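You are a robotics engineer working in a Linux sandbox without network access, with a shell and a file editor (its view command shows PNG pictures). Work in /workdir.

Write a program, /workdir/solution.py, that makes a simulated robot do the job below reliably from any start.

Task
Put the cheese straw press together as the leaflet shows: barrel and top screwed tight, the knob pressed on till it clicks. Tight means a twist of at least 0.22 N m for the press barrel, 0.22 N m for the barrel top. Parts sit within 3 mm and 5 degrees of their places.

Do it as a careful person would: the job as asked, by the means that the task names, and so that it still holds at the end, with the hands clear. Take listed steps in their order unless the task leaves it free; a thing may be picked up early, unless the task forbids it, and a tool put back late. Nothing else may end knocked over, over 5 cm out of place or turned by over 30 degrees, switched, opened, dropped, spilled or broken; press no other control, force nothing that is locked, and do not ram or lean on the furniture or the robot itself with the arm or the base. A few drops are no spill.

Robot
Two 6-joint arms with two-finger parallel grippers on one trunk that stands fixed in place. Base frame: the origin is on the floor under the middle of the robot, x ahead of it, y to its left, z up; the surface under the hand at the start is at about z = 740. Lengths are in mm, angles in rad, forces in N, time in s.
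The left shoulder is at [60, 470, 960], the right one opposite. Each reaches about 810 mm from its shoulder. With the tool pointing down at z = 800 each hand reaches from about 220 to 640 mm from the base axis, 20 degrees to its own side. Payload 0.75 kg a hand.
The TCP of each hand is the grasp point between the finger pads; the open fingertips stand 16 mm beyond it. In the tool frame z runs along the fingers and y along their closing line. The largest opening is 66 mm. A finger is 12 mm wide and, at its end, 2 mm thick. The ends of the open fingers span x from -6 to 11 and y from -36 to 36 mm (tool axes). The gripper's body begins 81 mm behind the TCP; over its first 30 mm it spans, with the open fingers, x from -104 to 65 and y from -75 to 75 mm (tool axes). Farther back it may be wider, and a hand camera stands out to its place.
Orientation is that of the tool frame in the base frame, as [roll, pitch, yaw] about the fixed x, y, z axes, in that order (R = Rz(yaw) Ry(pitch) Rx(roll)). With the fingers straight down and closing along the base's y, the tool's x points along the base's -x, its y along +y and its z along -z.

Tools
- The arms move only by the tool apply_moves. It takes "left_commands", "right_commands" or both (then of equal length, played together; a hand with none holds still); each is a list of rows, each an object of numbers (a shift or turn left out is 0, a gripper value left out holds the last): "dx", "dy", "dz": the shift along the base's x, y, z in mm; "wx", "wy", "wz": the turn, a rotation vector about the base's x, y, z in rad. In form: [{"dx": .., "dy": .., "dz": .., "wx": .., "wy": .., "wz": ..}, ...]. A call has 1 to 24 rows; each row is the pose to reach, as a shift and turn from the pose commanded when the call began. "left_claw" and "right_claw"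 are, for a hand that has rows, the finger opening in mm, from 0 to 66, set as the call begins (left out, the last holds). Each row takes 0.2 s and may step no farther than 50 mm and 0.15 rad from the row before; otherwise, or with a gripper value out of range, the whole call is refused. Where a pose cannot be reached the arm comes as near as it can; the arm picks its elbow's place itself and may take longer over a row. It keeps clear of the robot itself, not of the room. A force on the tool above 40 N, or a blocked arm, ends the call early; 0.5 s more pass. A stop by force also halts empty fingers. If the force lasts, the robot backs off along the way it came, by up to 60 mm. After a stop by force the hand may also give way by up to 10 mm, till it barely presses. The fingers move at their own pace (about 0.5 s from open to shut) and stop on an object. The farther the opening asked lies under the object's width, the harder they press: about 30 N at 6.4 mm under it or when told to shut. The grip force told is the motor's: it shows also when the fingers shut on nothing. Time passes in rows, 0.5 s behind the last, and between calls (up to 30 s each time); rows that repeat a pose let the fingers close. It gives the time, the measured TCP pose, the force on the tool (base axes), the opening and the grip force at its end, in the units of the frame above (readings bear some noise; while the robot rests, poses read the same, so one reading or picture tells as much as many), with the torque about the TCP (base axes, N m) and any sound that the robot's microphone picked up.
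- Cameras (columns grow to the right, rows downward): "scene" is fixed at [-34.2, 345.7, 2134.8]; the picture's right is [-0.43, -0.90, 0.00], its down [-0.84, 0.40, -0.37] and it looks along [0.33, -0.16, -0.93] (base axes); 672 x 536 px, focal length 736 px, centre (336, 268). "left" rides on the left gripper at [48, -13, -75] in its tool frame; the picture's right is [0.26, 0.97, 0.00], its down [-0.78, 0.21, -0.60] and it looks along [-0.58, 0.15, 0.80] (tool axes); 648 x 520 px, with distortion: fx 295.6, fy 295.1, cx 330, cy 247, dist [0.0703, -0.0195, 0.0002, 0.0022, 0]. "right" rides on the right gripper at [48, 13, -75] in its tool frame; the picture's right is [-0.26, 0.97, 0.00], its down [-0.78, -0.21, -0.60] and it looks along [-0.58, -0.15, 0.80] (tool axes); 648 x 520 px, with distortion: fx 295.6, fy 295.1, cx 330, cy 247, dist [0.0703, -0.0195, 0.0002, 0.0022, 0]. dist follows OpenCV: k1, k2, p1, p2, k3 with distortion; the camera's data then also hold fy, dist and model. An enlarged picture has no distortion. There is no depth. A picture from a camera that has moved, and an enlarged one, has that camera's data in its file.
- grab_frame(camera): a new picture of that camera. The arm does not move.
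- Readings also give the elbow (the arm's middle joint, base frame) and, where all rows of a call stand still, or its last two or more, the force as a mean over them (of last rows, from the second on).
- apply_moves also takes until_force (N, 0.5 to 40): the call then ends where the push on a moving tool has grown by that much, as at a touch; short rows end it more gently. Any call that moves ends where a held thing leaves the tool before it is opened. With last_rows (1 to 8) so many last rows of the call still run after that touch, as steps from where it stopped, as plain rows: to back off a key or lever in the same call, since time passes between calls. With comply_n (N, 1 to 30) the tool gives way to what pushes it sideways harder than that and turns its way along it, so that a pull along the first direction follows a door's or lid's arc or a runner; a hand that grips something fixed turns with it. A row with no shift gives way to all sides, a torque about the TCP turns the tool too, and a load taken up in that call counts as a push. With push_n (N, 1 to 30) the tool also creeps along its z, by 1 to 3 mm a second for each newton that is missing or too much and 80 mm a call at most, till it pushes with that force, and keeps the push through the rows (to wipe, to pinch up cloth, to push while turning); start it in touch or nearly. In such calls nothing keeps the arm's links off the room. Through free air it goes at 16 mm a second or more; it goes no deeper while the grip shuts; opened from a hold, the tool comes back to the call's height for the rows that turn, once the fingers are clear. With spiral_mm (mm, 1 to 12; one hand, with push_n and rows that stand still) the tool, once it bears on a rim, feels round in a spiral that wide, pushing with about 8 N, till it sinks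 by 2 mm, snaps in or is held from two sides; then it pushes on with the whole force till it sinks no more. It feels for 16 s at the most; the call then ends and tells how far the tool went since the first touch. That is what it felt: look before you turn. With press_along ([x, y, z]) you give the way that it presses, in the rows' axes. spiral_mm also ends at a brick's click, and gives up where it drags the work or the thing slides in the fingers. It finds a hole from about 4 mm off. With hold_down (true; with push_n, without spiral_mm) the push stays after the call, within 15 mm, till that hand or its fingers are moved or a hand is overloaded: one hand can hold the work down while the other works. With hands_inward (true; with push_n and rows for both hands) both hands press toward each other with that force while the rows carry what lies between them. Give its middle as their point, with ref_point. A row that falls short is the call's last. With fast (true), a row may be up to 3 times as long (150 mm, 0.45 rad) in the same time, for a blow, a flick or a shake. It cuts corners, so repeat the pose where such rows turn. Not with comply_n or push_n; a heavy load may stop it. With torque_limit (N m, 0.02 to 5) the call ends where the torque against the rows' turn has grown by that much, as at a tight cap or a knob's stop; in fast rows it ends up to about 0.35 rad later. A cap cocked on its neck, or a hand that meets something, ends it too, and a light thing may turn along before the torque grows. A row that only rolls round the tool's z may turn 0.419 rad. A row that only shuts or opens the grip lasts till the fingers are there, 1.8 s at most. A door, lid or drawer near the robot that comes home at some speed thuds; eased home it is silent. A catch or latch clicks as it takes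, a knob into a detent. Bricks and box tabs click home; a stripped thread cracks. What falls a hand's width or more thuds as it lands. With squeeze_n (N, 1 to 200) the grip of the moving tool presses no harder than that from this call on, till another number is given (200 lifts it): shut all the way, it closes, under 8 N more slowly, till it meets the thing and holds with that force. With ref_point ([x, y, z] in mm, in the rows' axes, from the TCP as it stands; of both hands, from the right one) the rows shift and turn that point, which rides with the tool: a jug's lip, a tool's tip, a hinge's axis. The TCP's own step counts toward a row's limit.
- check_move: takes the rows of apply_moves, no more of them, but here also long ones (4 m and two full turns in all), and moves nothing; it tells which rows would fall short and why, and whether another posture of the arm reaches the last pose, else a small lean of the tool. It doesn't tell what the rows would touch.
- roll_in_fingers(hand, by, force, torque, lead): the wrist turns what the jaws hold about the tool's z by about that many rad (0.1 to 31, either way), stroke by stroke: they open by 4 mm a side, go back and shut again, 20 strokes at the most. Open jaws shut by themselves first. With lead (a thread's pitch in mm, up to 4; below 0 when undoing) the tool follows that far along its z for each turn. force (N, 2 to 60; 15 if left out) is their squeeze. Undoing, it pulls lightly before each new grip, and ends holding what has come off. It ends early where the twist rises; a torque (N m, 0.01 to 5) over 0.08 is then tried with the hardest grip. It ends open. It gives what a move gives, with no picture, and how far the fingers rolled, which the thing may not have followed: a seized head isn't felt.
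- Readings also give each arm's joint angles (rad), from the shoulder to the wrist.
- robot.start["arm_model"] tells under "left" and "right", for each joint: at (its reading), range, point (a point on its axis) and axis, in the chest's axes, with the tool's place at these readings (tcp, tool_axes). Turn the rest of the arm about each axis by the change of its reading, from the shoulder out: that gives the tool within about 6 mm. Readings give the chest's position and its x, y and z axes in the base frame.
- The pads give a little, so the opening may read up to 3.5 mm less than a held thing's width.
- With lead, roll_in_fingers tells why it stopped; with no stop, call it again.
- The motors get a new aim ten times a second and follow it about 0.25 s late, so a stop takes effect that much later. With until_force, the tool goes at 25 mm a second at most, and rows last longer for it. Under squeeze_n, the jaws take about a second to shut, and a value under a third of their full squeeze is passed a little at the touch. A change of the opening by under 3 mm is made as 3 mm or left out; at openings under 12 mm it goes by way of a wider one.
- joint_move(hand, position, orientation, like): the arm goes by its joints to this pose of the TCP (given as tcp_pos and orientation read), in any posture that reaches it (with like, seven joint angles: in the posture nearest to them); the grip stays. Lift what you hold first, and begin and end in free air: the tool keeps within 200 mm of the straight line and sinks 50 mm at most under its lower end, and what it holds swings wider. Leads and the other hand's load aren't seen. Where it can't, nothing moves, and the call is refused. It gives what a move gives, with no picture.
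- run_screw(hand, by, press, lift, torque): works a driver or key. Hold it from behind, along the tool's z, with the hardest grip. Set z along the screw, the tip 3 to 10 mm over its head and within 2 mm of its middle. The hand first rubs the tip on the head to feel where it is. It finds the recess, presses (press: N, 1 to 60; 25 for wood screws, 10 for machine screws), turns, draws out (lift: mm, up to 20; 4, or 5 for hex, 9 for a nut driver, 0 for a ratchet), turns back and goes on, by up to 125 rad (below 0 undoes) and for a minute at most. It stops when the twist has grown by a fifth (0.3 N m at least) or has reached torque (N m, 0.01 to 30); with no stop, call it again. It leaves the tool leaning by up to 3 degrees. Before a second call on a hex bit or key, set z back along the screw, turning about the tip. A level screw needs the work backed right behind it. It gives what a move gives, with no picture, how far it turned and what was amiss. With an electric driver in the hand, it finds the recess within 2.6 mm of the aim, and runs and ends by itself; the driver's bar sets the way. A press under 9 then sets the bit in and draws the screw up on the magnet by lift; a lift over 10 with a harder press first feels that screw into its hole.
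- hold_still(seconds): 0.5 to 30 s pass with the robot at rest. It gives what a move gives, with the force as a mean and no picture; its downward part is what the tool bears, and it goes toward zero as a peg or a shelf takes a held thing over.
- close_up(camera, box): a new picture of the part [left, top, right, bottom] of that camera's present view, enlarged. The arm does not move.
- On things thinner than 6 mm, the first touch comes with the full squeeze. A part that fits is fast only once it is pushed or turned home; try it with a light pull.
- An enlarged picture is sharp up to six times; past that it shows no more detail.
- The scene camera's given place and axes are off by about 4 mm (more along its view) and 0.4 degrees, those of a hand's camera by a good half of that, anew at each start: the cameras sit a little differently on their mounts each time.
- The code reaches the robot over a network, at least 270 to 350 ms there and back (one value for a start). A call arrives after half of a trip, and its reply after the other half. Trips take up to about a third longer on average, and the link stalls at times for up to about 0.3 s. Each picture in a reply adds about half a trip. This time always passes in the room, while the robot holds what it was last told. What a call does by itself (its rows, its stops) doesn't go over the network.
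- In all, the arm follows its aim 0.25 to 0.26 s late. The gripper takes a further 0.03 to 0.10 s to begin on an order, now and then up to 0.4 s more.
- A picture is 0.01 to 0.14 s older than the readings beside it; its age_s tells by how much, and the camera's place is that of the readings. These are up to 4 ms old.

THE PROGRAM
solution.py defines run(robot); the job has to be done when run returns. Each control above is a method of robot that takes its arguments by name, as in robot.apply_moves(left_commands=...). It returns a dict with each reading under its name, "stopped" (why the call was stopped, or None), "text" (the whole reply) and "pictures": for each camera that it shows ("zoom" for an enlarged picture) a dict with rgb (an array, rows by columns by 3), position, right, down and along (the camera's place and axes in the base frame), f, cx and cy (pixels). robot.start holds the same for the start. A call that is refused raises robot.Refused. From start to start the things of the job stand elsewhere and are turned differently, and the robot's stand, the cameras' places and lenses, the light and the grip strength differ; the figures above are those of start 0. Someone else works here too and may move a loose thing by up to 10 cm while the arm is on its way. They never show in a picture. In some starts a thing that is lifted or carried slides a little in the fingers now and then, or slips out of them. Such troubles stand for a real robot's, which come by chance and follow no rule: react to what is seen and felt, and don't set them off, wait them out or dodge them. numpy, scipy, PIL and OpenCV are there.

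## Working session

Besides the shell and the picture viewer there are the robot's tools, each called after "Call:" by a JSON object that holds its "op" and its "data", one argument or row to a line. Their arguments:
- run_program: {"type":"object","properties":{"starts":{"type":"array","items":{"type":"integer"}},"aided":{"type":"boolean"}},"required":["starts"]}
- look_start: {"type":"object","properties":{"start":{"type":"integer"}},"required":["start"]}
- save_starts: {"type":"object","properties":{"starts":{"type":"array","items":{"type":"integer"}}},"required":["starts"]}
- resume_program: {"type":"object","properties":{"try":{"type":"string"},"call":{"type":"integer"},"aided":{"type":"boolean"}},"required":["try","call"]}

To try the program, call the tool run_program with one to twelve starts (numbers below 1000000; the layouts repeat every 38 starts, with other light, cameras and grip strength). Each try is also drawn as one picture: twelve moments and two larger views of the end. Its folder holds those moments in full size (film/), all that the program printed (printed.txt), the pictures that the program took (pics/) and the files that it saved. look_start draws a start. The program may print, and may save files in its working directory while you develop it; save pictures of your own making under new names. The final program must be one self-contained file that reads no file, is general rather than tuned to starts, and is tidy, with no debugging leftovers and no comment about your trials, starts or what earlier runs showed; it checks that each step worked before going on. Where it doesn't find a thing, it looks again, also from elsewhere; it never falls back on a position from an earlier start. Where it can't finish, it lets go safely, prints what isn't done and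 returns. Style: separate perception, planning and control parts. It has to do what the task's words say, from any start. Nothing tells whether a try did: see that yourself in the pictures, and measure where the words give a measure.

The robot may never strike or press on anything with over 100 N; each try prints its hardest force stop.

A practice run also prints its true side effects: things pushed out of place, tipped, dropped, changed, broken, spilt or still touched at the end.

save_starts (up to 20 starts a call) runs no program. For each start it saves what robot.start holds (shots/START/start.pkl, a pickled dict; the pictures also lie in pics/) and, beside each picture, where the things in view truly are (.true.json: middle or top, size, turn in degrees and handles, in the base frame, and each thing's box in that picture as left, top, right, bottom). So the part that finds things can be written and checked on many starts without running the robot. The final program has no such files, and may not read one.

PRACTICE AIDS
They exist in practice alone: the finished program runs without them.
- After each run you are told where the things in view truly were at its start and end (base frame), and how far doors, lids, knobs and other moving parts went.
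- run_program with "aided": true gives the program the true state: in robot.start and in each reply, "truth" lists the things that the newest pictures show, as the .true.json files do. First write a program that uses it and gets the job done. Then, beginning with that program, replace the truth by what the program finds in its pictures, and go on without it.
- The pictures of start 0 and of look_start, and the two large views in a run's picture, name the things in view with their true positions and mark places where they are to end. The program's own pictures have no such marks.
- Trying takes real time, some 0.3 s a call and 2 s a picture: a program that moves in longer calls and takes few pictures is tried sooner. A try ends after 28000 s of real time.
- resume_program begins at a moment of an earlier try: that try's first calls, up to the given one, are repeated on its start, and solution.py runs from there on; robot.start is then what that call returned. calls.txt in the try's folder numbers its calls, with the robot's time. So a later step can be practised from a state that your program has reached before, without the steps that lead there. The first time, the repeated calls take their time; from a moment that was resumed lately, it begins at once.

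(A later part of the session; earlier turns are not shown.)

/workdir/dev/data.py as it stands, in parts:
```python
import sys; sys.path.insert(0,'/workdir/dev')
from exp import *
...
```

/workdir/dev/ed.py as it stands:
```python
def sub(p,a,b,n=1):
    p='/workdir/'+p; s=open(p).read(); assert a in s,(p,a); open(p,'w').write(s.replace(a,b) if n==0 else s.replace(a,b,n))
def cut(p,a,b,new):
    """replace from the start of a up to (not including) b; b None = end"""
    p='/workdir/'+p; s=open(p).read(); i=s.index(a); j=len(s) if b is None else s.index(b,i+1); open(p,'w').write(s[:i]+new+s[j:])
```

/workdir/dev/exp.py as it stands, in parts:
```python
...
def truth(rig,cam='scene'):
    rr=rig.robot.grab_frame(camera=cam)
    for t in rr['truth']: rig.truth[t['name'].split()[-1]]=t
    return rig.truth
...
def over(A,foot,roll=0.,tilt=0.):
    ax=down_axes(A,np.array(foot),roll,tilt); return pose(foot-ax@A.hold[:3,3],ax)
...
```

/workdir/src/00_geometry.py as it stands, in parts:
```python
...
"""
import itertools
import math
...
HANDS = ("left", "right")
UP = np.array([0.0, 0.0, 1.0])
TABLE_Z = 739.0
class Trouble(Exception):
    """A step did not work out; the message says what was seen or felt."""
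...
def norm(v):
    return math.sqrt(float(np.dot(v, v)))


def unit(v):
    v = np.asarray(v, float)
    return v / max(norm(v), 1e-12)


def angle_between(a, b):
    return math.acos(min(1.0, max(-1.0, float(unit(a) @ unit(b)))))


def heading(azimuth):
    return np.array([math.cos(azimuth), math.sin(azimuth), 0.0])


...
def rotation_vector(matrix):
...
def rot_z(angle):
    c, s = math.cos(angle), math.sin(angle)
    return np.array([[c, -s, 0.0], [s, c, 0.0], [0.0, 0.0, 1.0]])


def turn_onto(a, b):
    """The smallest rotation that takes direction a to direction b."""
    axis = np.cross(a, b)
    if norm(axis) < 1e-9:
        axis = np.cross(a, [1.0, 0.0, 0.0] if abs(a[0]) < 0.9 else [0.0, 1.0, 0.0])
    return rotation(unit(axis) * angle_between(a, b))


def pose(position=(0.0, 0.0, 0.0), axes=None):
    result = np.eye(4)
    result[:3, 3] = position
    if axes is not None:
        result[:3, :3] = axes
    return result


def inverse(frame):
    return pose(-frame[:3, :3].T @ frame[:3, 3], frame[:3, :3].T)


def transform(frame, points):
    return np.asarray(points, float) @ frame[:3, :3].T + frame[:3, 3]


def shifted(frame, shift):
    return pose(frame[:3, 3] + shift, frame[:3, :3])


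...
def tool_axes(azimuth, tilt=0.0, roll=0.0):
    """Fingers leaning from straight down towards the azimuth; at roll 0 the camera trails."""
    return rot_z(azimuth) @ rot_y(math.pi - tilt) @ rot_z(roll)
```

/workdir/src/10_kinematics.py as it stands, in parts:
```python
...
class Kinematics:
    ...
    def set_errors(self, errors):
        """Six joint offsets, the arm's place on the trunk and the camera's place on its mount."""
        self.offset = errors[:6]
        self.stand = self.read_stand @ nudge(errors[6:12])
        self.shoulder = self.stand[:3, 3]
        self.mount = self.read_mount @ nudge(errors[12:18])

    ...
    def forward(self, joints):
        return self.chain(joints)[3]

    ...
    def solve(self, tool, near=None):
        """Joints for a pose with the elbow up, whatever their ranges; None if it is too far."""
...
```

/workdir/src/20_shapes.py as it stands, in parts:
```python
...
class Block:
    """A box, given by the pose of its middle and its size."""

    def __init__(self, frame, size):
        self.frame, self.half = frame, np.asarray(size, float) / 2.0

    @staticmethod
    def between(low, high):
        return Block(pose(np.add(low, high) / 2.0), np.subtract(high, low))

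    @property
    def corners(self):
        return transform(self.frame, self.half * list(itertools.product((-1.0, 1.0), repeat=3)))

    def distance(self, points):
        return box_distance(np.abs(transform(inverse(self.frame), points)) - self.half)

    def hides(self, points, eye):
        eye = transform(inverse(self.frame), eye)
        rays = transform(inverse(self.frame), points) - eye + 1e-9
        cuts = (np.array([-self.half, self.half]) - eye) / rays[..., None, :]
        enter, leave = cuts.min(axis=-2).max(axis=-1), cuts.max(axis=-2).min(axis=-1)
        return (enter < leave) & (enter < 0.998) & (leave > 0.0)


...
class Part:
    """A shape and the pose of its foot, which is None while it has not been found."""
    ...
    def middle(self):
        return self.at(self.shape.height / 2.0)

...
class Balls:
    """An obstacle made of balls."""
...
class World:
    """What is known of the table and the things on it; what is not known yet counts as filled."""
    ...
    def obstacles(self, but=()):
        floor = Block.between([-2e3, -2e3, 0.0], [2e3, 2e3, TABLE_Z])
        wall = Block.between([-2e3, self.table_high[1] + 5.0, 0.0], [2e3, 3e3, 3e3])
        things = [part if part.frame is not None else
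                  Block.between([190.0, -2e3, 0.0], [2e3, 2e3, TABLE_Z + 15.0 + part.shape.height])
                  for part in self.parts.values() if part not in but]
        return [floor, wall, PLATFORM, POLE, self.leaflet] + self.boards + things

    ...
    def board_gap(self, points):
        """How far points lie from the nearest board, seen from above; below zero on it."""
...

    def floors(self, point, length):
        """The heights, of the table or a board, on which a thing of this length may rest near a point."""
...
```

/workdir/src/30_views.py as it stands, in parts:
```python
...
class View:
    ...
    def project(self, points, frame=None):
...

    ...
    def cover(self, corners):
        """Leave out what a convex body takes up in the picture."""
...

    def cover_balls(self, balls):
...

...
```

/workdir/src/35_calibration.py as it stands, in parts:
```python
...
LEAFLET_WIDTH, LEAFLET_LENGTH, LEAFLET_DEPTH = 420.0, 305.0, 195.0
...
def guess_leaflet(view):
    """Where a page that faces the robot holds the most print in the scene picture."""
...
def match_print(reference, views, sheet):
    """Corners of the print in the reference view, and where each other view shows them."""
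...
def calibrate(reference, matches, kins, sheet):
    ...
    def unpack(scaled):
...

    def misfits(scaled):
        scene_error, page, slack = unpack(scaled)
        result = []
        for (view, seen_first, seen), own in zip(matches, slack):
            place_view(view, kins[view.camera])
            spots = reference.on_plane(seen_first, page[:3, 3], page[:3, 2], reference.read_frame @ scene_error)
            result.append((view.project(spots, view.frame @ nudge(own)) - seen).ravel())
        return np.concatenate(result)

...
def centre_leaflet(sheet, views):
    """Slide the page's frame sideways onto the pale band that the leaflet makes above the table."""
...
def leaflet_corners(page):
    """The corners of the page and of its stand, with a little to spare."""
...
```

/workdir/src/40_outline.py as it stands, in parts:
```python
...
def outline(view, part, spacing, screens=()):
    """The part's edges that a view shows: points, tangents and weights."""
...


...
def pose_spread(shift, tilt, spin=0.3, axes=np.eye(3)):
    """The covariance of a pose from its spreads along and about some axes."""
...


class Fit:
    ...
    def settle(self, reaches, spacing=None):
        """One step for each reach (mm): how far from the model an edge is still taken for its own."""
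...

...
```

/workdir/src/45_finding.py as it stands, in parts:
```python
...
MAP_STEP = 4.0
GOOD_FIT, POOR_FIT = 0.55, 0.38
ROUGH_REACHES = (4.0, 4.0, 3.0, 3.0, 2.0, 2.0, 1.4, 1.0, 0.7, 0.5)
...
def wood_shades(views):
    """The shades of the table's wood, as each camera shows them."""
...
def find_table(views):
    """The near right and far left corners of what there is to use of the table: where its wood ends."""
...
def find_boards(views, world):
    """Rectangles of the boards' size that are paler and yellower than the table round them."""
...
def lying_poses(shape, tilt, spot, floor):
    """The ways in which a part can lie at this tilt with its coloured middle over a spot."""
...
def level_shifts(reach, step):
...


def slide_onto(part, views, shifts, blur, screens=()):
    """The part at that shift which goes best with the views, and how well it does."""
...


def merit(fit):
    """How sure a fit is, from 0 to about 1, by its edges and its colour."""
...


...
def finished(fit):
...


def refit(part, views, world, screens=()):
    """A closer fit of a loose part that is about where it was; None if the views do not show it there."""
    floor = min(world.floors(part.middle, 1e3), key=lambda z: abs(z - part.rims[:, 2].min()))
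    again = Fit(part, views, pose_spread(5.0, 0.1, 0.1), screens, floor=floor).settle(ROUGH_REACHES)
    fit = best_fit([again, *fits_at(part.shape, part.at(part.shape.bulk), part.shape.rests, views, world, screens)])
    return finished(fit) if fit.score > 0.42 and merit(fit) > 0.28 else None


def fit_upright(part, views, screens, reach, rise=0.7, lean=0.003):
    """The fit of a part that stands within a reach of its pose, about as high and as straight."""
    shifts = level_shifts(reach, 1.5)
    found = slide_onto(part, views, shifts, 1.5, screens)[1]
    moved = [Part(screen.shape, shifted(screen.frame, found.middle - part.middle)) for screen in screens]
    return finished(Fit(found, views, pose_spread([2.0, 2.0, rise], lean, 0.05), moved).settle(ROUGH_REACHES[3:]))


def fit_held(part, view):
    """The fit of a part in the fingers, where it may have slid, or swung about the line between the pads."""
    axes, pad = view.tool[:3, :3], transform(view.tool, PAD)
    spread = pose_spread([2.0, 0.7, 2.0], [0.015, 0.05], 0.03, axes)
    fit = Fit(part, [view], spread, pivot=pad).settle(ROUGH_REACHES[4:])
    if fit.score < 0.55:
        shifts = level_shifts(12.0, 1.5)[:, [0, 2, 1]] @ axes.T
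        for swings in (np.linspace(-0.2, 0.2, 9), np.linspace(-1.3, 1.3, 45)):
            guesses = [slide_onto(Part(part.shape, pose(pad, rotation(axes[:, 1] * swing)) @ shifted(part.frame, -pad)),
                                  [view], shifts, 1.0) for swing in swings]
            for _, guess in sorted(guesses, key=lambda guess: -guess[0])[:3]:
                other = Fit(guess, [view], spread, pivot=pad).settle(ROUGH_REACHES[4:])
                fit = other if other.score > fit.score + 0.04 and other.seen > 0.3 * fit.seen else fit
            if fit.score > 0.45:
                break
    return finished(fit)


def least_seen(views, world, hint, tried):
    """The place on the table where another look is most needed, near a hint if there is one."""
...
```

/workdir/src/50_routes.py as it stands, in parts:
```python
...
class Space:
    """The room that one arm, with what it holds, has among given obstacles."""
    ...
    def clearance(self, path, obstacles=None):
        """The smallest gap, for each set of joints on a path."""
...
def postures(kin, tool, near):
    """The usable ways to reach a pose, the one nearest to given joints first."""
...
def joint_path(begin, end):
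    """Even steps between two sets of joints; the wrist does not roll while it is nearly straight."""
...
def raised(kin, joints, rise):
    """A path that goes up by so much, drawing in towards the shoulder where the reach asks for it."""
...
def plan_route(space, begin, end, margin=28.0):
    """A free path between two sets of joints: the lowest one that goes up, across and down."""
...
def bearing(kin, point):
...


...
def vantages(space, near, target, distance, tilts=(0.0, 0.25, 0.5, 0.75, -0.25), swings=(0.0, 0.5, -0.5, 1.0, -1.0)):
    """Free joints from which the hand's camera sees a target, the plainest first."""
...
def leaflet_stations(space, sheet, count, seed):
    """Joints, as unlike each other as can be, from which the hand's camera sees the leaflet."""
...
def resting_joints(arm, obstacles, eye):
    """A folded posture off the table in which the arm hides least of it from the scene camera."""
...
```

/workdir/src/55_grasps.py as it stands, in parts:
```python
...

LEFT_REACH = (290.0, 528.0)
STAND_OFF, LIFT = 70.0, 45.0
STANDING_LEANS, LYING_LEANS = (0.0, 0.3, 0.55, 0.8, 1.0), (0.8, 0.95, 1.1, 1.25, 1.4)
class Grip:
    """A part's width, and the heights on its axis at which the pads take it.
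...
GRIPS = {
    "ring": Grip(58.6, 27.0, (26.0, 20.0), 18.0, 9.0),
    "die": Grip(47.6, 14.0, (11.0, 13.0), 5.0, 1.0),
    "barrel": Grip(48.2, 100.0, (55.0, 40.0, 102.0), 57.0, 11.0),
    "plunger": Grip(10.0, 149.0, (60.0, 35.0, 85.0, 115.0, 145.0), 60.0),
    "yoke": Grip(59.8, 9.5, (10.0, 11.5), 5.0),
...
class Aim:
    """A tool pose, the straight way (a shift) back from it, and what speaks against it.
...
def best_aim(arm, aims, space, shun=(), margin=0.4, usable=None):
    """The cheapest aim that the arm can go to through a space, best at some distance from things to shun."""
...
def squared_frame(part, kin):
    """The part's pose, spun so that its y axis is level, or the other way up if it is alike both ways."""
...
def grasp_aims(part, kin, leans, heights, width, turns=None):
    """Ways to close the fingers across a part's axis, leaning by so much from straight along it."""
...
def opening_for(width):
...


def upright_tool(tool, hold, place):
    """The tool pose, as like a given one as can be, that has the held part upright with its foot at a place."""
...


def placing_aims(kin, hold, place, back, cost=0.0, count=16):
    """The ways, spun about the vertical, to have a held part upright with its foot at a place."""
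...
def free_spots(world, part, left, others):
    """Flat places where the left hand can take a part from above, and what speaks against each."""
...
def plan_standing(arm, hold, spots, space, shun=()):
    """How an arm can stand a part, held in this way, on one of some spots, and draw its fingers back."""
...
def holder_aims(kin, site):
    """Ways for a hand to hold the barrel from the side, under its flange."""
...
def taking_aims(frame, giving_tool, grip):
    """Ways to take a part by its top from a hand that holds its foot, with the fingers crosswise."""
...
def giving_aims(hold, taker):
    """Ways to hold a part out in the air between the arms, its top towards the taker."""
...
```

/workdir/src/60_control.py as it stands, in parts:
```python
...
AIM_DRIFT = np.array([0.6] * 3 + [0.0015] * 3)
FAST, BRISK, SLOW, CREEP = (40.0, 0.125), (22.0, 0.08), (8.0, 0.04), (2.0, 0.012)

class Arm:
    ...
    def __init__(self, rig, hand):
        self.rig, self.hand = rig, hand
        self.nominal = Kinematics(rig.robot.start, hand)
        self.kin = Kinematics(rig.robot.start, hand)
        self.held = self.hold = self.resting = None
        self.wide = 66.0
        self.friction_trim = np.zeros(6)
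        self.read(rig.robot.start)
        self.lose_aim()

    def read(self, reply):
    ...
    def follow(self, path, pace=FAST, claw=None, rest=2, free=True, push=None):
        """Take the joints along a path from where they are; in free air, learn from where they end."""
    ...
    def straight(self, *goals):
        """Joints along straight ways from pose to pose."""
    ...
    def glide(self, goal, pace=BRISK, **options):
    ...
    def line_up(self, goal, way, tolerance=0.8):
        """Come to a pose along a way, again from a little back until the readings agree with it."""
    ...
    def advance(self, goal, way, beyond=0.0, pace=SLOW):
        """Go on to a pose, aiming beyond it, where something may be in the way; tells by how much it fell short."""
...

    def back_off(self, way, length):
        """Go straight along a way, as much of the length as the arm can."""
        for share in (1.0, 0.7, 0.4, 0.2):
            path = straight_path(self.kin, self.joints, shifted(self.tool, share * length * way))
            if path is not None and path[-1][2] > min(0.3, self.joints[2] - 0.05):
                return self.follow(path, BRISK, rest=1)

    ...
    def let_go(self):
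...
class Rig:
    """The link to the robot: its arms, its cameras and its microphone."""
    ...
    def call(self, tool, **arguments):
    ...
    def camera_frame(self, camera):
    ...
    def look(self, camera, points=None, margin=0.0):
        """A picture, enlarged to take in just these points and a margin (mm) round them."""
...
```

```bash
cd /workdir; python - <<'E'
import sys; sys.path.insert(0,'dev')
from ed import *
sub('src/55_grasps.py','Grip(10.0, 149.0,','Grip(10.0, 130.0,')
sub('src/55_grasps.py','(290.0, 528.0)','(290.0, 524.0)')
p='src/45_finding.py'
sub(p,'''    floor = min(world.floors(part.middle, 1e3), key=lambda z: abs(z - part.rims[:, 2].min()))
''','''    lowest = part.rims[:, 2].min()
    floor = min(world.floors(part.middle, 1e3), key=lambda z: abs(z - lowest)) if lowest < TABLE_Z + 22.0 else None
''')
cut(p,'def fit_upright','def fit_held','''def fit_upright(part, view, screens, reach, rise=0.7, lean=0.003):
    """The fit of a part that stands within a reach of its pose, about as high and as straight."""
    found = part
    for far, step in ((reach, 3.0), (6.0, 1.5)) if reach > 20.0 else ((reach, 1.5),):
        moved = [Part(screen.shape, shifted(screen.frame, found.middle - part.middle)) for screen in screens]
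        found = slide_onto(found, [view], level_shifts(far, step), step, moved)[1]
    return finished(Fit(found, [view], pose_spread([2.0, 2.0, rise], lean, 0.05), moved).settle(ROUGH_REACHES[3:]))


def fit_on_axis(shape, foot, heights, view, screens):
    """The fit of a part that stands over a point, at about one of some heights."""
    guesses = [slide_onto(Part(shape, frame), [view], level_shifts(1.5, 1.5), 1.5, screens)
               for height in heights for frame in lying_poses(shape, 0.0, foot, foot[2] + height)]
    fits = [Fit(part, [view], pose_spread([1.5, 1.5, 4.0], 0.04, 0.1), screens).settle(ROUGH_REACHES[3:])
            for _, part in sorted(guesses, key=lambda guess: -guess[0])[:2]]
    return finished(max(fits, key=lambda fit: fit.score))


''')
sub('src/35_calibration.py','''    scene_error, page, slack = unpack(scaled)
    return scene_error, page, misfit, slack''','''    return (*unpack(scaled)[:2], misfit)''')
E
cat > src/65_cell.py <<'E'
# ======================================================================================
# Control: getting about, looking for things and handling loose parts
# ======================================================================================

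class Cell:
    """The two arms at the table.  One works at a time; the other rests unless it holds something."""

    def __init__(self, robot):
        self.rig, self.world = Rig(robot), World()
        self.left, self.right = self.arms = [self.rig.arms[hand] for hand in HANDS]
        self.page = None
        self.last_seen = {}
        for arm in self.arms:
            arm.resting = resting_joints(arm, self.world.obstacles(), self.rig.camera_frame("scene")[:3, 3])

    # ---- getting about ----

    def other(self, arm):
        return self.right if arm is self.left else self.left

    def space(self, arm, opening=None, but=(), laden=True, now=False):
        """The room for an arm: as it is now, or once the other arm has made way."""
        other = self.other(arm)
        body = Balls(other.body(other.joints if now or other.held is not None else other.resting))
        load = transform(arm.hold, arm.held.shape.rims) if laden and arm.held is not None else None
        return Space(arm, self.world.obstacles([*but, arm.held]) + [body], opening, load)

    def neighbours(self, *but):
        return [part for part in self.world.parts.values() if part.frame is not None and part not in but]

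    def go(self, arm, joints, claw=None):
        path = plan_route(self.space(arm, max(claw or 0.0, arm.opening), now=True), arm.joints, joints)
        if path is None:
            raise Trouble("there is no free way for the %s arm" % arm.hand)
        arm.follow(path, claw=claw, rest=3)

    def rest(self, arm):
        if np.abs(arm.joints - arm.resting).max() > 0.08:
            self.go(arm, arm.resting)

    def travel(self, arm, joints, claw=None):
        if self.other(arm).held is None:
            self.rest(self.other(arm))
        self.go(arm, joints, claw)

    def go_and_see(self, arm, point, distances, **options):
        """Take a hand's camera to where it sees a point, from the least distance that there is room for."""
        for distance in distances:
            for joints in vantages(self.space(arm, 66.0), arm.joints, point, distance, **options):
                self.travel(arm, joints, 66.0)
                return True
        return False

    # ---- finding out where things are ----

    def calibrate(self):
        """Look at the leaflet from many postures, and work out the arms' and cameras' errors from that."""
        for arm in self.arms:
            self.rest(arm)
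        whole = self.rig.look("scene")
        sheet = guess_leaflet(whole)
        corners = [[x * LEAFLET_WIDTH, y * LEAFLET_LENGTH, 0.0] for x in (-0.5, 0.5) for y in (0.0, 1.0)]
        reference = self.rig.look("scene", transform(sheet, corners), 40.0)
        views = []
        for attempt in range(3):
            for arm in self.arms:
                for joints in leaflet_stations(self.space(arm), sheet, 10, attempt):
                    with contextlib.suppress(Trouble):
                        self.travel(arm, joints)
                        views.append(self.rig.look(arm.hand))
            matches = match_print(reference, views, sheet)
            if min(sum(match[0].camera == hand for match in matches) for hand in HANDS) < 6:
                continue
            self.rig.scene_error, page, misfit = calibrate(reference, matches, {a.hand: a.kin for a in self.arms}, sheet)
            if misfit < 0.4:
                whole.frame = whole.read_frame @ self.rig.scene_error
                self.place_leaflet(centre_leaflet(page, [match[0] for match in matches] + [whole]))
                return
        raise Trouble("the cameras could not be calibrated on the leaflet")

    def place_leaflet(self, page):
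        self.page = page
        self.world.leaflet = Block(page @ pose([0.0, LEAFLET_LENGTH / 2.0, -100.0]),
                                   [LEAFLET_WIDTH + 20.0, LEAFLET_LENGTH + 20.0, 210.0])

    def wide_look(self, camera, points=None, margin=0.0):
        """A picture to search in, with the arms and the leaflet left out."""
        view = self.rig.look(camera, points, margin)
        view.cover(leaflet_corners(self.page))
        for arm in self.arms:
            if arm.hand != camera:
                view.cover_balls(arm.body(arm.joints))
        return view

    def scene_views(self):
        for arm in self.arms:
            self.rest(arm)
        return [self.wide_look("scene", [x, y, TABLE_Z + 20.0], 170.0) for x in (370.0, 620.0)
                for y in (-280.0, 0.0, 280.0, 560.0)]

    def hand_view(self, point, distances, points=None, margin=0.0):
        """A picture of a place by the nearer free hand that can get a view of it, in a list."""
        def effort(arm):
            return norm(point - arm.kin.shoulder) + 0.3 * norm(point - arm.tool[:3, 3])

        for arm in sorted(self.arms, key=effort):
            if arm.held is None and self.go_and_see(arm, point, distances):
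                return [self.wide_look(arm.hand, points, margin)]
        return []

    def survey(self):
        """Find the table, the boards and all the parts."""
        views = self.scene_views()
        for arm, places in ((self.right, ((340, -200), (600, -200), (330, 0))),
                            (self.left, ((340, 500), (600, 500), (600, 150), (340, 150)))):
            for x, y in places:
                point = np.array([x, y, TABLE_Z])
                swing = bearing(arm.kin, point)
                if self.go_and_see(arm, point, (400.0,), swings=(-swing, 0.0, -swing / 2.0)):
                    views.append(self.wide_look(arm.hand))
        self.rig.wood = wood_shades(views)
        for view in views:
            view.wood = self.rig.wood[view.camera]
        self.world.table_low, self.world.table_high = find_table(views)
        self.world.boards = find_boards(views, self.world)
        self.search(views)

    def lose(self, part):
        self.last_seen[part.name], part.frame = part.middle, None

    def search(self, views=()):
        """Look, from more and more places, until every part is found."""
        views, tried, area = list(views), [], None
        for attempt in range(16):
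            missing = [name for name, part in self.world.parts.items() if part.frame is None]
            for name, fit in find_parts(missing, views, self.world, area).items() if views else ():
                if merit(fit) < SURE_FIT:
                    views += self.hand_view(fit.part.middle, (230.0, 300.0, 380.0), fit.part.rims, 30.0)
                    fit = refit(fit.part, views[-1:], self.world)
                if fit is not None and merit(fit) > POOR_FIT:
                    self.world.parts[name].frame = fit.part.frame
                    missing.remove(name)
            if not missing:
                return
            if attempt % 6 == 2:
                views, area = views[-4:] + self.scene_views(), None
            else:
                tried.append(least_seen(views, self.world, self.last_seen.get(missing[0]), tried))
                views += self.hand_view(tried[-1], (340.0, 420.0))
                area = (tried[-1][:2] - 240.0, tried[-1][:2] + 240.0)
        raise Trouble("the %s cannot be found" % " and the ".join(missing))

    def inspect(self, arm, part):
        """Look closely at a part; if it has gone, search for it.  Tells whether it lay where it was thought to."""
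        view = self.rig.look(arm.hand, part.rims, 14.0)
        screens = [other for other in self.neighbours(part) if other.distance(part.rims).min() < 60.0]
        fit = refit(part, [view], self.world, screens)
        if fit is not None:
            part.frame = fit.part.frame
            return True
        self.lose(part)
        self.search()
        return norm(part.middle - self.last_seen[part.name]) < 6.0

    def measure_hold(self, arm):
        """See how the part lies in the fingers."""
        self.check_hold(arm)
        view = self.rig.look(arm.hand, arm.held.rims, 10.0)
        view.doubt = 0.1
        fit = fit_held(arm.held, view)
        if fit.score > 0.33:
            arm.hold = inverse(view.tool) @ fit.part.frame
            arm.held.frame = arm.tool @ arm.hold

    def check_hold(self, arm):
        if arm.held is not None and arm.opening < arm.width - 6.0:
            part, arm.held = arm.held, None
            self.lose(part)
            raise Trouble("the %s has slipped out of the fingers" % part.name)

    # ---- handling loose parts ----

    def plan_grasp(self, arm, part, aims, width, usable=None):
        shun = self.neighbours(part) + self.world.boards * bool(part.rims[:, 2].min() < TABLE_Z + 5.0)
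        return best_aim(arm, aims, self.space(arm, opening_for(width)), shun, usable=usable)

    def plan_fitting_grasp(self, part):
        """The left hand's grasp from straight above the part's top, with which it is put on."""
        grip = GRIPS[part.name]
        if squared_frame(part, self.left.kin)[2, 2] < 0.75:
            return None
        return self.plan_grasp(self.left, part, grasp_aims(part, self.left.kin, (0.0,), (grip.fitting,), grip.width), grip.width)

    def plan_moving_grasp(self, part, spots):
        """A grasp by either hand after which the part can be stood on one of some spots, or be handed over."""
        grip, upright = GRIPS[part.name], squared_frame(part, self.left.kin)[2, 2]
        plans = []
        for arm in self.arms:
            if upright < -0.75 and grip.upturned is not None:
                aims = grasp_aims(part, arm.kin, [math.pi - lean for lean in STANDING_LEANS[:4]], (grip.upturned,),
                                  grip.upturned_width)
                plans.append(self.plan_grasp(arm, part, aims, grip.upturned_width))
                continue
            space, known = self.space(arm, opening_for(grip.width), but=[part]), {}

            def can_stand(aim):
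                if aim.notes["kind"] not in known:
                    known[aim.notes["kind"]] = plan_standing(arm, aim.notes["hold"], spots, space) is not None
                return known[aim.notes["kind"]]

            heights = grip.moving if upright < 0.75 or part.name != "plunger" else (grip.fitting,) + grip.moving
            aims = grasp_aims(part, arm.kin, STANDING_LEANS if upright > 0.75 else LYING_LEANS, heights, grip.width)
            plans.append(self.plan_grasp(arm, part, aims, grip.width, can_stand))
        return min(filter(None, plans), key=lambda plan: plan.cost, default=None)

    def pick(self, part, planner):
        """Go to the part, look at it again and take it, as a planner says; False if that finds no grasp."""
        grasp = planner()
        for _ in range(5):
            if grasp is None:
                return False
            arm = grasp.arm
            arm.wide = opening_for(grasp.notes["width"])
            self.travel(arm, grasp.before, arm.wide)
            if self.inspect(arm, part) and norm((arm.tool - arm.kin.forward(grasp.before))[:3, 3]) > 12.0:
                self.travel(arm, grasp.before, arm.wide)
            grasp = planner()
            if (grasp is not None and grasp.arm is arm and np.abs(grasp.before - arm.joints).max() < 0.3
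                    and norm((arm.tool - arm.kin.forward(grasp.before))[:3, 3]) < 14.0):
                self.close_in(part, grasp)
                arm.follow(raised(arm.kin, arm.joints, LIFT) or raised(arm.kin, arm.joints, LIFT / 3.0) or [arm.joints], BRISK)
                self.check_hold(arm)
                return True
        raise Trouble("the %s does not stay where it is seen" % part.name)

    def close_in(self, part, grasp):
        """From just before a grasp, go in and shut the fingers."""
        arm, way = grasp.arm, -unit(grasp.back)
        arm.line_up(shifted(grasp.tool, -28.0 * way), way, 1.0)
        short = arm.advance(grasp.tool, way)
        if short > 1.5:
            short = arm.advance(grasp.tool, way, min(short + 1.0, 4.0))
        if short > 4.0:
            raise Trouble("the fingers do not get round the %s" % part.name)
        if not arm.grip(grasp.notes["width"]):
            raise Trouble("the fingers shut to %.0f mm on the %s" % (arm.opening, part.name))
        slip = transform(inverse(arm.tool), grasp.tool[:3, 3]) * [1.0, 0.0, 1.0]
        arm.held, arm.hold, arm.width = part, shifted(grasp.notes["hold"], slip), arm.opening
        part.frame = arm.tool @ arm.hold

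    def spots_for(self, part):
        return free_spots(self.world, part, self.left.kin, self.neighbours(part))

    def stand(self, arm, spots):
        """Stand the held part upright on one of some spots, and let go of it."""
        part = arm.held
        self.measure_hold(arm)
        plan = plan_standing(arm, arm.hold, spots, self.space(arm, arm.wide, laden=False), self.neighbours(part))
        if plan is None:
            raise Trouble("there is no way to stand the %s up" % part.name)
        self.travel(arm, plan.before)
        self.measure_hold(arm)
        tool = upright_tool(arm.tool, arm.hold, plan.notes["place"])
        arm.line_up(shifted(tool, 12.0 * UP), -UP, 3.0)
        if arm.advance(tool, -UP, 1.5) > 1.0:
            arm.advance(tool, -UP, 4.0)
        self.release(arm)
        part.frame = pose(np.append(part.frame[:2, 3], plan.notes["place"][2]),
                          turn_onto(part.frame[:3, 2], UP) @ part.frame[:3, :3])

    def lay_down(self, arm):
        """Put the held part on a free spot as it lies in the fingers."""
        part, space = arm.held, self.space(arm, arm.wide, laden=False)
        aims = []
        for (cost, spot), turn in itertools.product(self.spots_for(part)[:40], np.linspace(-1.5, 1.5, 7)):
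            tool = pose(spot, tool_axes(bearing(arm.kin, spot) + turn, 0.2))
            rims = transform(tool @ arm.hold, part.shape.rims)
            tool = shifted(tool, (spot[2] - rims[:, 2].min()) * UP)
            if min(other.distance(rims).min() for other in self.neighbours(part)) > 20.0:
                aims.append(Aim(cost, tool, LIFT * UP))
        plan = best_aim(arm, aims, space)
        if plan is None:
            raise Trouble("there is no place to lay the %s down" % part.name)
        self.travel(arm, plan.before)
        arm.advance(plan.tool, -UP, 2.0)
        self.release(arm)
        self.lose(part)

    def release(self, arm):
        self.check_hold(arm)
        arm.let_go()
        arm.back_off(-arm.tool[:3, 2], STAND_OFF)

    def hand_over(self, giver):
        """Pass a part that is held by its foot to the other hand, which takes it by its top."""
        part, taker = giver.held, self.other(giver)
        grip = GRIPS[part.name]
        taker.wide = opening_for(grip.width)

        def plan_taking(frame, tool):
            return best_aim(taker, taking_aims(frame, tool, grip), Space(taker, self.world.obstacles([part]), taker.wide))

        self.measure_hold(giver)
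        plan = best_aim(giver, giving_aims(giver.hold, taker), self.space(giver), margin=30.0,
                        usable=lambda aim: plan_taking(aim.notes["frame"], aim.tool) is not None)
        if plan is None:
            raise Trouble("there is no way to hand the %s over" % part.name)
        self.travel(giver, plan.before)
        giver.glide(plan.tool)
        for _ in range(2):
            self.measure_hold(giver)
            grasp = plan_taking(part.frame, giver.tool)
            if grasp is None:
                raise Trouble("the other hand cannot reach the %s" % part.name)
            self.travel(taker, grasp.before, taker.wide)
        fit = Fit(part, [self.rig.look(taker.hand, part.rims, 10.0)], pose_spread(1.5, 0.02)).settle(ROUGH_REACHES[3:])
        self.close_in(part, (fit.score > 0.4 and plan_taking(fit.part.frame, giver.tool)) or grasp)
        self.release(giver)
        self.rest(giver)

    def restand(self, part, spots):
        """Stand a part upright on one of the spots that a function gives; False if it cannot be taken."""
        if not self.pick(part, lambda: self.plan_moving_grasp(part, spots())):
            return False
        arm = self.left if self.left.held is part else self.right
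        if arm.hold[2, 2] > 0.5:
            self.hand_over(arm)
            arm = self.other(arm)
        self.stand(arm, spots())
        return True

    def shift_aside(self, part, loose):
        """Stand the loose part that lies nearest to a part elsewhere."""
        others = [other for other in loose if other is not part]
        nearest = min(others, key=lambda other: other.distance(part.rims).min(), default=None)
        if nearest is None or nearest.distance(part.rims).min() > 150.0 or not self.restand(
                nearest, lambda: [entry for entry in self.spots_for(nearest) if norm(entry[1] - part.middle) > 150.0]):
            raise Trouble("there is no way to get at the %s" % part.name)

    def fetch(self, part, loose):
        """Get a part into the left hand, held from straight above its top."""
        for _ in range(5):
            lies_on = [other for other in loose if other is not part and other.tilt > 0.1
                       and other.distance(part.rims).min() < 2.5 and other.middle[2] > part.middle[2]]
            if not lies_on and self.pick(part, lambda: self.plan_fitting_grasp(part)):
                return
            if lies_on or not self.restand(part, lambda: self.spots_for(part)):
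                self.shift_aside(part, loose)
        raise Trouble("the %s cannot be taken from above" % part.name)

    def recover(self):
        """Get both hands empty and clear, and find again what has been lost."""
        self.rig.call("hold_still", seconds=0.8)
        for arm in self.arms:
            with contextlib.suppress(Trouble):
                self.check_hold(arm)
            if arm.held is None:
                arm.let_go()
            if self.space(arm, laden=False).clearance([arm.joints])[0] < 25.0 or arm.held is not None:
                arm.back_off(UP if arm.held is not None else -arm.tool[:3, 2], STAND_OFF)
        for arm in self.arms:
            if arm.held is not None:
                try:
                    self.stand(arm, self.spots_for(arm.held))
                except Trouble:
                    self.check_hold(arm)
                    self.lay_down(arm)


E
cat > src/70_job.py <<'E'
# ======================================================================================
# The job
# ======================================================================================

PITCH = 3.0
SNUG, TIGHT = 0.1, 0.27
STROKE, PIECE = 5.8, 0.72


class Seat:
    """Heights of a part's foot over the ring's: where it enters, where it is let go, and where it ends."""

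    def __init__(self, mouth, rest, home):
        self.mouth, self.rest, self.home = mouth, rest, home


SEATS = {
    "ring": Seat(0.0, 0.0, 0.0),
    "die": Seat(36.0, 30.0, 13.0),
    "barrel": Seat(36.0, 34.0, 25.0),
    "plunger": Seat(135.0, 15.5, 15.5),
    "yoke": Seat(135.0, 113.5, 113.5),
    "top": Seat(167.5, 132.5, 123.5),
    "collar": Seat(179.0, 140.5, 140.5),
    "knob": Seat(179.0, 169.0, 168.0),
}


class Press:
    """The press, built up on its ring in the leaflet's order."""

    def __init__(self, cell):
        self.cell, self.rig, self.parts = cell, cell.rig, cell.world.parts
        self.arm = cell.left
        self.fitted = []
        self.site = None
        self.clicked = False

    @property
    def loose(self):
        return [part for part in self.parts.values() if part not in self.fitted]

    @property
    def height(self):
        return max(SEATS[part.name].home + part.shape.height for part in self.fitted)

    @property
    def marker(self):
        """The fitted part that shows best where the press stands."""
        return [part for part in self.fitted if part.name in ("ring", "barrel", "top")][-1]

    def set_site(self, site):
        self.site = np.array(site)
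        for part in self.fitted:
            part.frame = pose(self.site + SEATS[part.name].home * UP, turn_onto(part.frame[:3, 2], UP) @ part.frame[:3, :3])

    # ---- where the press stands ----

    def sight(self, reach=9.0, screens=()):
        """Correct the site by a picture from where the left hand is; gives the picture, or None if the press is not in it."""
        marker = self.marker
        view = self.rig.look("left", self.fitted[-1].rims if marker.name == "top" else marker.rims, reach + 16.0)
        fit = fit_upright(marker, view, [part for part in (*self.fitted, *screens) if part is not marker], reach)
        if merit(fit) < 0.36:
            return None
        self.set_site(np.append(fit.part.at(marker.shape.height)[:2], self.site[2]))
        return view

    def look_over(self, screens=()):
        """Look at the press from above with the empty hand, from farther off if it has been moved."""
        for distance, reach in ((170.0, 9.0), (330.0, 125.0), (260.0, 40.0), (400.0, 125.0)):
            if not self.cell.go_and_see(self.arm, self.site + self.height * UP, (distance, distance + 60.0)):
                continue
            view = self.sight(reach, screens)
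            if view is not None and reach > 20.0:
                self.cell.go_and_see(self.arm, self.site + self.height * UP, (170.0, 230.0))
                view = self.sight(12.0, screens)
            if view is not None:
                return view
        raise Trouble("the press is not to be seen where it stood")

    def plan_holder(self, site, but=()):
        right = self.cell.right
        return best_aim(right, holder_aims(right.kin, site), self.cell.space(right, 66.0, but), margin=3.0)

    def suits(self, site):
        """Whether both hands can do their work at a site."""
        others = [part for part in self.loose if part.name != "ring"]
        column = site + np.outer(np.arange(5.0, 180.0, 10.0), UP)
        return (LEFT_REACH[0] - 6.0 < norm((site - self.arm.kin.shoulder)[:2]) < LEFT_REACH[1] + 6.0
                and abs(self.cell.world.board_gap(site)) > 33.0 and norm((site - self.cell.right.kin.shoulder)[:2]) < 790.0
                and all(part.distance(column).min() > (85.0 if part.rims[:, 2].max() > TABLE_Z + 90.0 else 42.0) for part in others)
                and self.plan_holder(site, list(self.parts.values())) is not None)

    def found(self):
        """Have the ring stand where the press can be built on it."""
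        cell, ring = self.cell, self.parts["ring"]

        def sites():
            spots = (entry for entry in cell.spots_for(ring) if self.suits(entry[1] + 15.0 * heading(0.8)) and self.suits(entry[1]))
            return list(itertools.islice(spots, 16))

        for _ in range(6):
            if ring.tilt < 0.1 and self.suits(ring.frame[:3, 3]):
                cell.go_and_see(self.arm, ring.at(ring.shape.height), (160.0, 220.0, 300.0))
                if cell.inspect(self.arm, ring) and ring.tilt < 0.1 and self.suits(ring.frame[:3, 3]):
                    self.fitted = [ring]
                    return self.set_site(ring.frame[:3, 3])
            elif cell.is_covered(ring, self.loose) or not cell.restand(ring, sites):
                cell.shift_aside(ring, self.loose)
        raise Trouble("the ring cannot be stood where both hands reach it")

    # ---- putting a part on ----

    def present(self, part):
        """Hold the part beside the press, and see how it lies in the fingers and where the press stands."""
        cell, arm, seat = self.cell, self.arm, SEATS[part.name]
        rise = self.height + 12.0 - seat.rest
        laden, asides = cell.space(arm), {}

        def can_look(aim):
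            for lift, side in itertools.product((8.0, 70.0, 130.0), (65.0, -80.0)):
                for joints in postures(arm.kin, shifted(aim.tool, (rise + lift) * UP + side * aim.tool[:3, 1]), arm.joints)[:1]:
                    if laden.clearance([joints])[0] > 16.0:
                        asides[aim.tool.tobytes()] = joints
                        return True
            return False

        aims = list(placing_aims(arm.kin, arm.hold, self.site + seat.rest * UP, rise * UP))
        for aim in aims if part.shape.wings is not None else ():
            aim.cost += 3.0 * abs((aim.tool @ arm.hold)[:3, 0] @ heading(bearing(cell.right.kin, self.site)))
        plan = best_aim(arm, aims, cell.space(arm, arm.wide, self.fitted, laden=False), margin=3.0, usable=can_look)
        if plan is None:
            raise Trouble("there is no room to put the %s on" % part.name)
        cell.travel(arm, asides[plan.tool.tobytes()])
        cell.measure_hold(arm)
        if abs(transform(inverse(arm.hold), PAD)[2] - GRIPS[part.name].fitting) > 7.0 or arm.hold[2, 2] > -0.96:
            raise Trouble("the %s has shifted too far in the fingers" % part.name)
        if self.sight(9.0, [part]) is None and self.sight(30.0, [part]) is None:
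            raise Trouble("the press is not where it stood")

    def sink(self, tool, seat, feel):
        """Lower the held part from its seat's mouth to its rest, given the tool's pose at height 0; False if it jams."""
        arm = self.arm
        entered = max(seat.mouth - 8.0, seat.rest)
        for height in np.linspace(entered, seat.rest, int((entered - seat.rest) / 28.0) + 2)[:-1 if entered > seat.rest else 0]:
            goal = shifted(tool, height * UP)
            if arm.advance(goal, -UP) > 4.5 and not (feel and arm.feel_in(goal)):
                return False
        goal, beyond = shifted(tool, seat.rest * UP), 0.0 if seat.rest > seat.home + 10.0 else 3.0
        short = arm.advance(goal, -UP, beyond)
        if short > 1.2:
            short = arm.advance(goal, -UP, beyond + min(short + 1.0, 5.0))
        return short < 3.0 or (feel and arm.feel_in(goal))

    def put_on(self, part):
        arm, seat = self.arm, SEATS[part.name]
        for attempt in range(3):
            self.present(part)
            tool = upright_tool(arm.tool, arm.hold, self.site)
            clear = shifted(tool, (self.height + 12.0) * UP)
            self.cell.go(arm, arm.straight(clear)[-1])
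            arm.line_up(shifted(tool, (seat.mouth + 5.0) * UP), -UP)
            self.cell.check_hold(arm)
            if self.sink(tool, seat, attempt > 0):
                if part.name == "knob":
                    self.push_home((14.0, 22.0))
                return self.cell.release(arm)
            print("The %s does not go in; trying again." % part.name)
            arm.glide(clear)
        raise Trouble("the %s does not go in" % part.name)

    def height_of(self, part):
        """How high the part's foot is on the press, or None if it does not sit on it straight."""
        seat = SEATS[part.name]
        view = self.look_over()
        fit = fit_on_axis(part.shape, self.site, {seat.rest, seat.home}, view, self.fitted)
        if merit(fit) < 0.33 or norm((fit.part.middle - self.site)[:2]) > 4.0 or fit.part.tilt > 0.1:
            return None
        part.frame = fit.part.frame
        return part.frame[2, 3] - self.site[2]

    # ---- making parts fast ----

    def take_rim(self, part):
        """Grip a part that stands on the press, the wrist wound back for a full stroke."""
        arm, grip = self.arm, GRIPS[part.name]
        for attempt in range(3):
            joints = arm.kin.solve(pose(part.at(grip.fitting + PAD[2] + 1.5 * attempt), tool_axes(0.0)), arm.joints)
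            if joints is None:
                break
            joints[5] = -arm.kin.sense * STROKE / 2.0
            tool = arm.kin.forward(joints)
            if norm((tool - arm.tool)[:3, 3]) > 20.0:
                self.cell.travel(arm, raised(arm.kin, joints, 40.0)[-1], 66.0)
            else:
                arm.follow(joint_path(arm.joints, raised(arm.kin, joints, 12.0)[-1]))
            arm.line_up(tool, -UP, 1.2)
            if arm.grip(grip.width):
                return
            arm.let_go()
        raise Trouble("the %s cannot be gripped to turn it" % part.name)

    def twist(self, tool, first, last, push):
        """Turn the gripped part on from one angle to another, pushing it down; gives the twist that it then takes."""
        arm = self.arm
        turns = np.linspace(first, last, 5)[1:]
        arm.follow(arm.straight(*(tool @ pose(UP * PITCH * turn / (2 * math.pi), rot_z(turn)) for turn in turns)),
                   TURN, rest=2, free=False, push=-push * UP)
        return -float(arm.torque @ arm.tool[:3, 2])

    def screw(self, part, running_push, final_push):
        """Screw a part down stroke by stroke until it is tight, never twisting it back."""
        arm, twist = self.arm, 0.0
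        arm.wide = 66.0
        for _ in range(7):
            self.take_rim(part)
            tool, turned, push = arm.tool, 0.0, running_push
            while turned + PIECE < STROKE and twist < TIGHT:
                if twist > SNUG:
                    push = final_push if push < final_push else min(push + 35.0 - arm.force[2], final_push + 6.0)
                step = PIECE if twist < SNUG else PIECE / 2.0
                twist, turned = self.twist(tool, turned, turned + step, push), turned + step
            self.twist(tool, turned, turned + 0.12, 0.0)
            arm.let_go()
            guess = Part(part.shape, shifted(part.frame, -UP * min(PITCH * turned / (2 * math.pi),
                                                                  part.frame[2, 3] - self.site[2] - SEATS[part.name].home)))
            view = self.rig.look("left", guess.rims, 12.0)
            fit = fit_upright(guess, view, self.fitted, 9.0, rise=1.0)
            part.frame = fit.part.frame if merit(fit) > 0.33 else guess.frame
            self.set_site(np.append(part.at(part.shape.height)[:2], self.site[2]))
            if twist >= TIGHT:
                print("The %s is tight: %.2f N m." % (part.name, twist))
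                return arm.back_off(UP, STAND_OFF)
            twist = 0.0
        raise Trouble("the %s does not get tight" % part.name)

    def steady(self):
        """Hold the barrel from the side with the right hand."""
        cell, right = self.cell, self.cell.right
        for _ in range(3):
            plan = self.plan_holder(self.site)
            if plan is not None:
                break
            cell.shift_aside(self.parts["ring"], [part for part in self.loose if part.name != "top"])
        else:
            raise Trouble("the right hand cannot get at the barrel")
        right.wide, barrel = 66.0, self.parts["barrel"]
        cell.travel(right, plan.before, 66.0)
        plan.notes.update(hold=inverse(plan.tool) @ barrel.frame, width=GRIPS["barrel"].width)
        cell.close_in(barrel, plan)

    def push_home(self, forces):
        """Press down with the left hand, harder each time, until there is a click."""
        arm, joints, heard = self.arm, self.arm.joints, len(self.rig.sounds)
        for force in forces:
            arm.follow([joints], CREEP, rest=4, free=False, push=-force * UP)
            self.clicked = self.clicked or any("snap" in sound or "click" in sound for sound in self.rig.sounds[heard:])
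            if self.clicked:
                break
        arm.follow([arm.joints], CREEP, free=False)

    def fasten(self, part):
        cell, arm = self.cell, self.arm
        if part.name == "barrel":
            self.screw(part, 16.0, 28.0)
        elif part.name == "top":
            self.steady()
            try:
                self.screw(part, 4.0, 4.0)
            finally:
                cell.right.held = None
            cell.release(cell.right)
        elif part.name == "knob" and not self.clicked:
            tool = pose(part.at(part.shape.height + FINGERTIP), tool_axes(bearing(arm.kin, self.site)))
            tool = shifted(tool, -PAD[0] * tool[:3, 0])
            cell.travel(arm, arm.straight(shifted(tool, 30.0 * UP))[-1], 0.0)
            arm.line_up(shifted(tool, 6.0 * UP), -UP)
            arm.advance(tool, -UP, 3.0)
            self.push_home((16.0, 24.0, 30.0))
            arm.back_off(UP, STAND_OFF)
            if not self.clicked:
                raise Trouble("the knob does not click")

    # ---- the steps ----

    def add(self, part, again):
        """Put a part on the press and make it fast; after a mishap, first see whether it is on already."""
        cell, seat = self.cell, SEATS[part.name]
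        height = self.height_of(part) if again else None
        if height is None:
            cell.search()
            if len(self.fitted) == 1 and not self.suits(self.site):
                self.fitted = []
                self.found()
            cell.fetch(part, self.loose)
            self.put_on(part)
            height = self.height_of(part)
        if height is None or height > max(seat.home, seat.rest * (part.name != "die")) + 4.0:
            raise Trouble("the %s does not sit right" % part.name)
        if part.name in ("barrel", "top", "knob"):
            self.fasten(part)
            height = self.height_of(part)
            if height is None or abs(height - seat.home) > 3.5:
                raise Trouble("the %s has not gone home" % part.name)
        self.fitted.append(part)
        self.set_site(self.site)

    def step(self, part):
        for attempt in range(7):
            try:
                if attempt:
                    self.cell.recover()
                if part.name == "ring":
                    self.cell.search()
                    self.found()
                else:
                    self.add(part, attempt > 0)
                return print("The %s is in place." % part.name)
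            except Trouble as trouble:
                print("Trouble with the %s: %s." % (part.name, trouble))
        raise Trouble("the %s could not be put on" % part.name)


def run(robot):
    cell = Cell(robot)
    press = Press(cell)
    try:
        cell.calibrate()
        cell.survey()
        for name in SEATS:
            press.step(cell.world.parts[name])
        print("The press is put together.")
    except (Trouble, robot.Refused) as trouble:
        print("Stopping: %s.  Not done: %s." % (trouble, ", ".join(part.name for part in press.loose)))
        with contextlib.suppress(Trouble, robot.Refused):
            cell.recover()
    for arm in cell.arms:
        with contextlib.suppress(Trouble, robot.Refused):
            cell.rest(arm)
E
python - <<'E'
import sys; sys.path.insert(0,'/workdir/dev')
from ed import *
sub('src/00_geometry.py','import itertools','import contextlib\nimport itertools')
sub('src/45_finding.py','GOOD_FIT, POOR_FIT = 0.55, 0.38','GOOD_FIT, SURE_FIT, POOR_FIT = 0.55, 0.48, 0.3')
p='src/65_cell.py'
sub(p,'''    def fetch(self, part, loose):''','''    @staticmethod
    def is_covered(part, loose):
        """Whether another loose part leans on this one."""
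        return any(other is not part and other.tilt > 0.1 and other.distance(part.rims).min() < 4.0
                   and other.middle[2] > part.middle[2] for other in loose)

    def fetch(self, part, loose):''')
cut(p,'            lies_on = [other','        raise Trouble("the %s cannot be taken from above"','''            covered = self.is_covered(part, loose)
            if not covered and self.pick(part, lambda: self.plan_fitting_grasp(part)):
                return
            if covered or not self.restand(part, lambda: self.spots_for(part)):
                self.shift_aside(part, loose)
''')
p='src/60_control.py'
sub(p,'FAST, BRISK, SLOW, CREEP = (40.0, 0.125), (22.0, 0.08), (8.0, 0.04), (2.0, 0.012)','FAST, BRISK, SLOW, CREEP, TURN = (40.0, 0.125), (22.0, 0.08), (8.0, 0.04), (2.0, 0.012), (20.0, 0.14)')
sub(p,'        self.wide = 66.0\n','        self.wide = self.width = 66.0\n')
sub(p,'''    def back_off(self''','''    def feel_in(self, goal):
        """Feel round for the way down to a pose, pressing lightly; tells whether the tool got lower."""
        for radius in (1.5, 2.5, 3.5, 4.5):
            level = shifted(goal, UP * (self.tool[2, 3] - goal[2, 3]))
            circle = [shifted(level, radius * heading(turn)) for turn in np.linspace(0.0, 2 * math.pi, 9)]
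            self.follow(self.straight(*circle, level), CREEP, free=False, push=-3.0 * UP)
            if self.advance(goal, -UP, 2.0) < 3.0:
                return True
        return False

    def back_off(self''')
E
cat > dev/live.py <<'E'
"""Dev harness: src + cached calibration + comparisons with truth."""
import sys,glob,pickle,time,os,traceback
for _f in sorted(glob.glob('/workdir/src/*.py')): exec(compile(open(_f).read(),_f,'exec'))
np.set_printoptions(precision=1,suppress=True,linewidth=220)
_run=run; _print=print; TR={}; ST={}; CACHE=True
_log=open('log.txt','w',buffering=1)
def log(*a): _print('%4.0f #%d'%(ST.get('t',0),ST.get('n',0)),*a,file=_log)
def print(*a): _print('%4.0f'%ST.get('t',0),*a); log('>>>',*a)
def key(S): return '%.1f_%.1f'%(S['left_tcp_pos'][0],S['pictures']['scene']['position'][0])
class Spy:
    def __init__(s,r): s.r=r; s.start=r.start; s.Refused=r.Refused
    def __getattr__(s,n):
        f=getattr(s.r,n)
        def g(**k):
            r=f(**k); ST['n']=ST.get('n',0)+1; ST['t']=r.get('time',ST.get('t',0))
            if 'truth' in r and r['pictures']: ST['now']={t['name'].split()[-1]:t for t in r['truth']}; TR.update(ST['now'])
            ex=[l for l in r['text'].split('\n') if l.startswith('heard')]
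            if ex or r.get('stopped'): log('   !!',ex,r.get('stopped'))
            return r
        return g
def vs(part):
    t=ST.get('now',{}).get(part.name)
    if t is None: return ''
    return 'err %s tilt %.1f/%s'%(part.middle-t['centre'],math.degrees(part.tilt),t['tilt'])
def snap(tag,fit):
    if not fit.views: return
    v=fit.views[0]; im=v.rgb.copy(); P,T,W=outline(v,fit.part,fit.part.shape.size/20,fit.screens)
    for x in v.project(P)+fit.slips[0]: cv2.circle(im,tuple((x*16).round().astype(int)),14,(0,255,0),-1,cv2.LINE_AA,4)
    cv2.imwrite('f%03d_%s_%s.jpg'%(ST.get('n',0),tag,fit.part.name),im[...,::-1])
def wrapf(name):
    f=globals()[name]
    def g(*a,**k):
        t=time.process_time(); r=f(*a,**k)
        if r is None: log(name,a[0].name,'None',ST.get('now',{}).get(a[0].name,{}).get('centre'),a[0].middle)
        else: log(name,r.part.name,'%.2f/%.2f'%(r.score,merit(r)),r.part.frame[:3,3],vs(r.part),'%.1fs'%(time.process_time()-t)); snap(name,r)
        return r
    globals()[name]=g
for _n in ('refit','fit_upright','fit_on_axis','fit_held'): wrapf(_n)
_fp=find_parts
def find_parts(names,views,world,area=None):
    r=_fp(names,views,world,area); log('find',names,{n:(round(merit(f),2),f.part.middle.round().tolist(),round(math.degrees(f.part.tilt))) for n,f in r.items()}); return r
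def wrapm(cls,name,after=None,before=None):
    f=getattr(cls,name)
    def g(s,*a,**k):
        if before: before(s,*a)
        t=time.process_time(); r=f(s,*a,**k)
        if after: after(s,r,time.process_time()-t,*a)
        return r
    setattr(cls,name,g)
def state(a): return 'F %s Mz %.2f op %.1f'%(a.force,a.torque[2],a.opening)
wrapm(Arm,'line_up',lambda s,r,t,goal,*a:log('  line_up',s.hand,(s.tool-goal)[:3,3],state(s)))
wrapm(Arm,'advance',lambda s,r,t,goal,*a:log('  advance',s.hand,'z %.0f'%goal[2,3],(s.tool-goal)[:3,3],a[1:2],state(s)))
wrapm(Arm,'grip',lambda s,r,t,w:log('  grip',s.hand,r,s.opening,w))
wrapm(Arm,'feel_in',lambda s,r,t,w:log('  feel_in',r))
wrapm(Press,'twist',lambda s,r,t,tool,a,b,p:log('  twist %.1f push %.0f -> %.2f'%(b,p,r),(s.arm.tool-tool)[:3,3],state(s.arm)))
wrapm(Press,'push_home',lambda s,r,t,f:log('  push_home',s.clicked))
wrapm(Cell,'measure_hold',lambda s,r,t,a:log('  hold',a.hand,transform(inverse(a.hold),PAD),'lean %.1f'%math.degrees(angle_between(a.hold[:3,2],-UP))))
def _plan(name):
    def after(s,r,t,part,*a): log(name,part.name,None if r is None else (r.arm.hand,round(r.cost,1),np.array(r.notes['kind']),r.before),'%.1fs'%t)
    wrapm(Cell,name,after)
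_plan('plan_fitting_grasp'); _plan('plan_moving_grasp')
for _n in ('stand','lay_down','hand_over','shift_aside','recover'): wrapm(Cell,_n,before=lambda s,*a,_n=_n:log(_n))
def errors_of(k):
    a=inverse(k.read_stand)@k.stand; b=inverse(k.read_mount)@k.mount
    return np.r_[k.offset,a[:3,3],rotation_vector(a),b[:3,3],rotation_vector(b)]
_cal=Cell.calibrate
def _calibrate(s):
    p='/workdir/dev/cal/%s.pkl'%key(s.rig.robot.start)
    if CACHE and os.path.exists(p):
        c=pickle.load(open(p,'rb'))
        for a in s.arms: a.kin.set_errors(c[a.hand])
        s.rig.scene_error=c['scene']; s.place_leaflet(c['page'])
    else:
        _cal(s); pickle.dump(dict({a.hand:errors_of(a.kin) for a in s.arms},scene=s.rig.scene_error,page=s.page),open(p,'wb'))
Cell.calibrate=_calibrate
def run(robot):
    try: _run(Spy(robot))
    except Exception: print(traceback.format_exc())
    print('cpu %.0f calls %d'%(time.process_time(),ST['n']))
E
cat > solution.py <<'E'
import sys; sys.path.insert(0,'/workdir/dev')
from live import *
E
cd /tmp && python -c "
import sys; sys.path.insert(0,'/workdir/dev')
import live"; python -m pyflakes --version
```

```text
python3.13: No module named pyflakes
```

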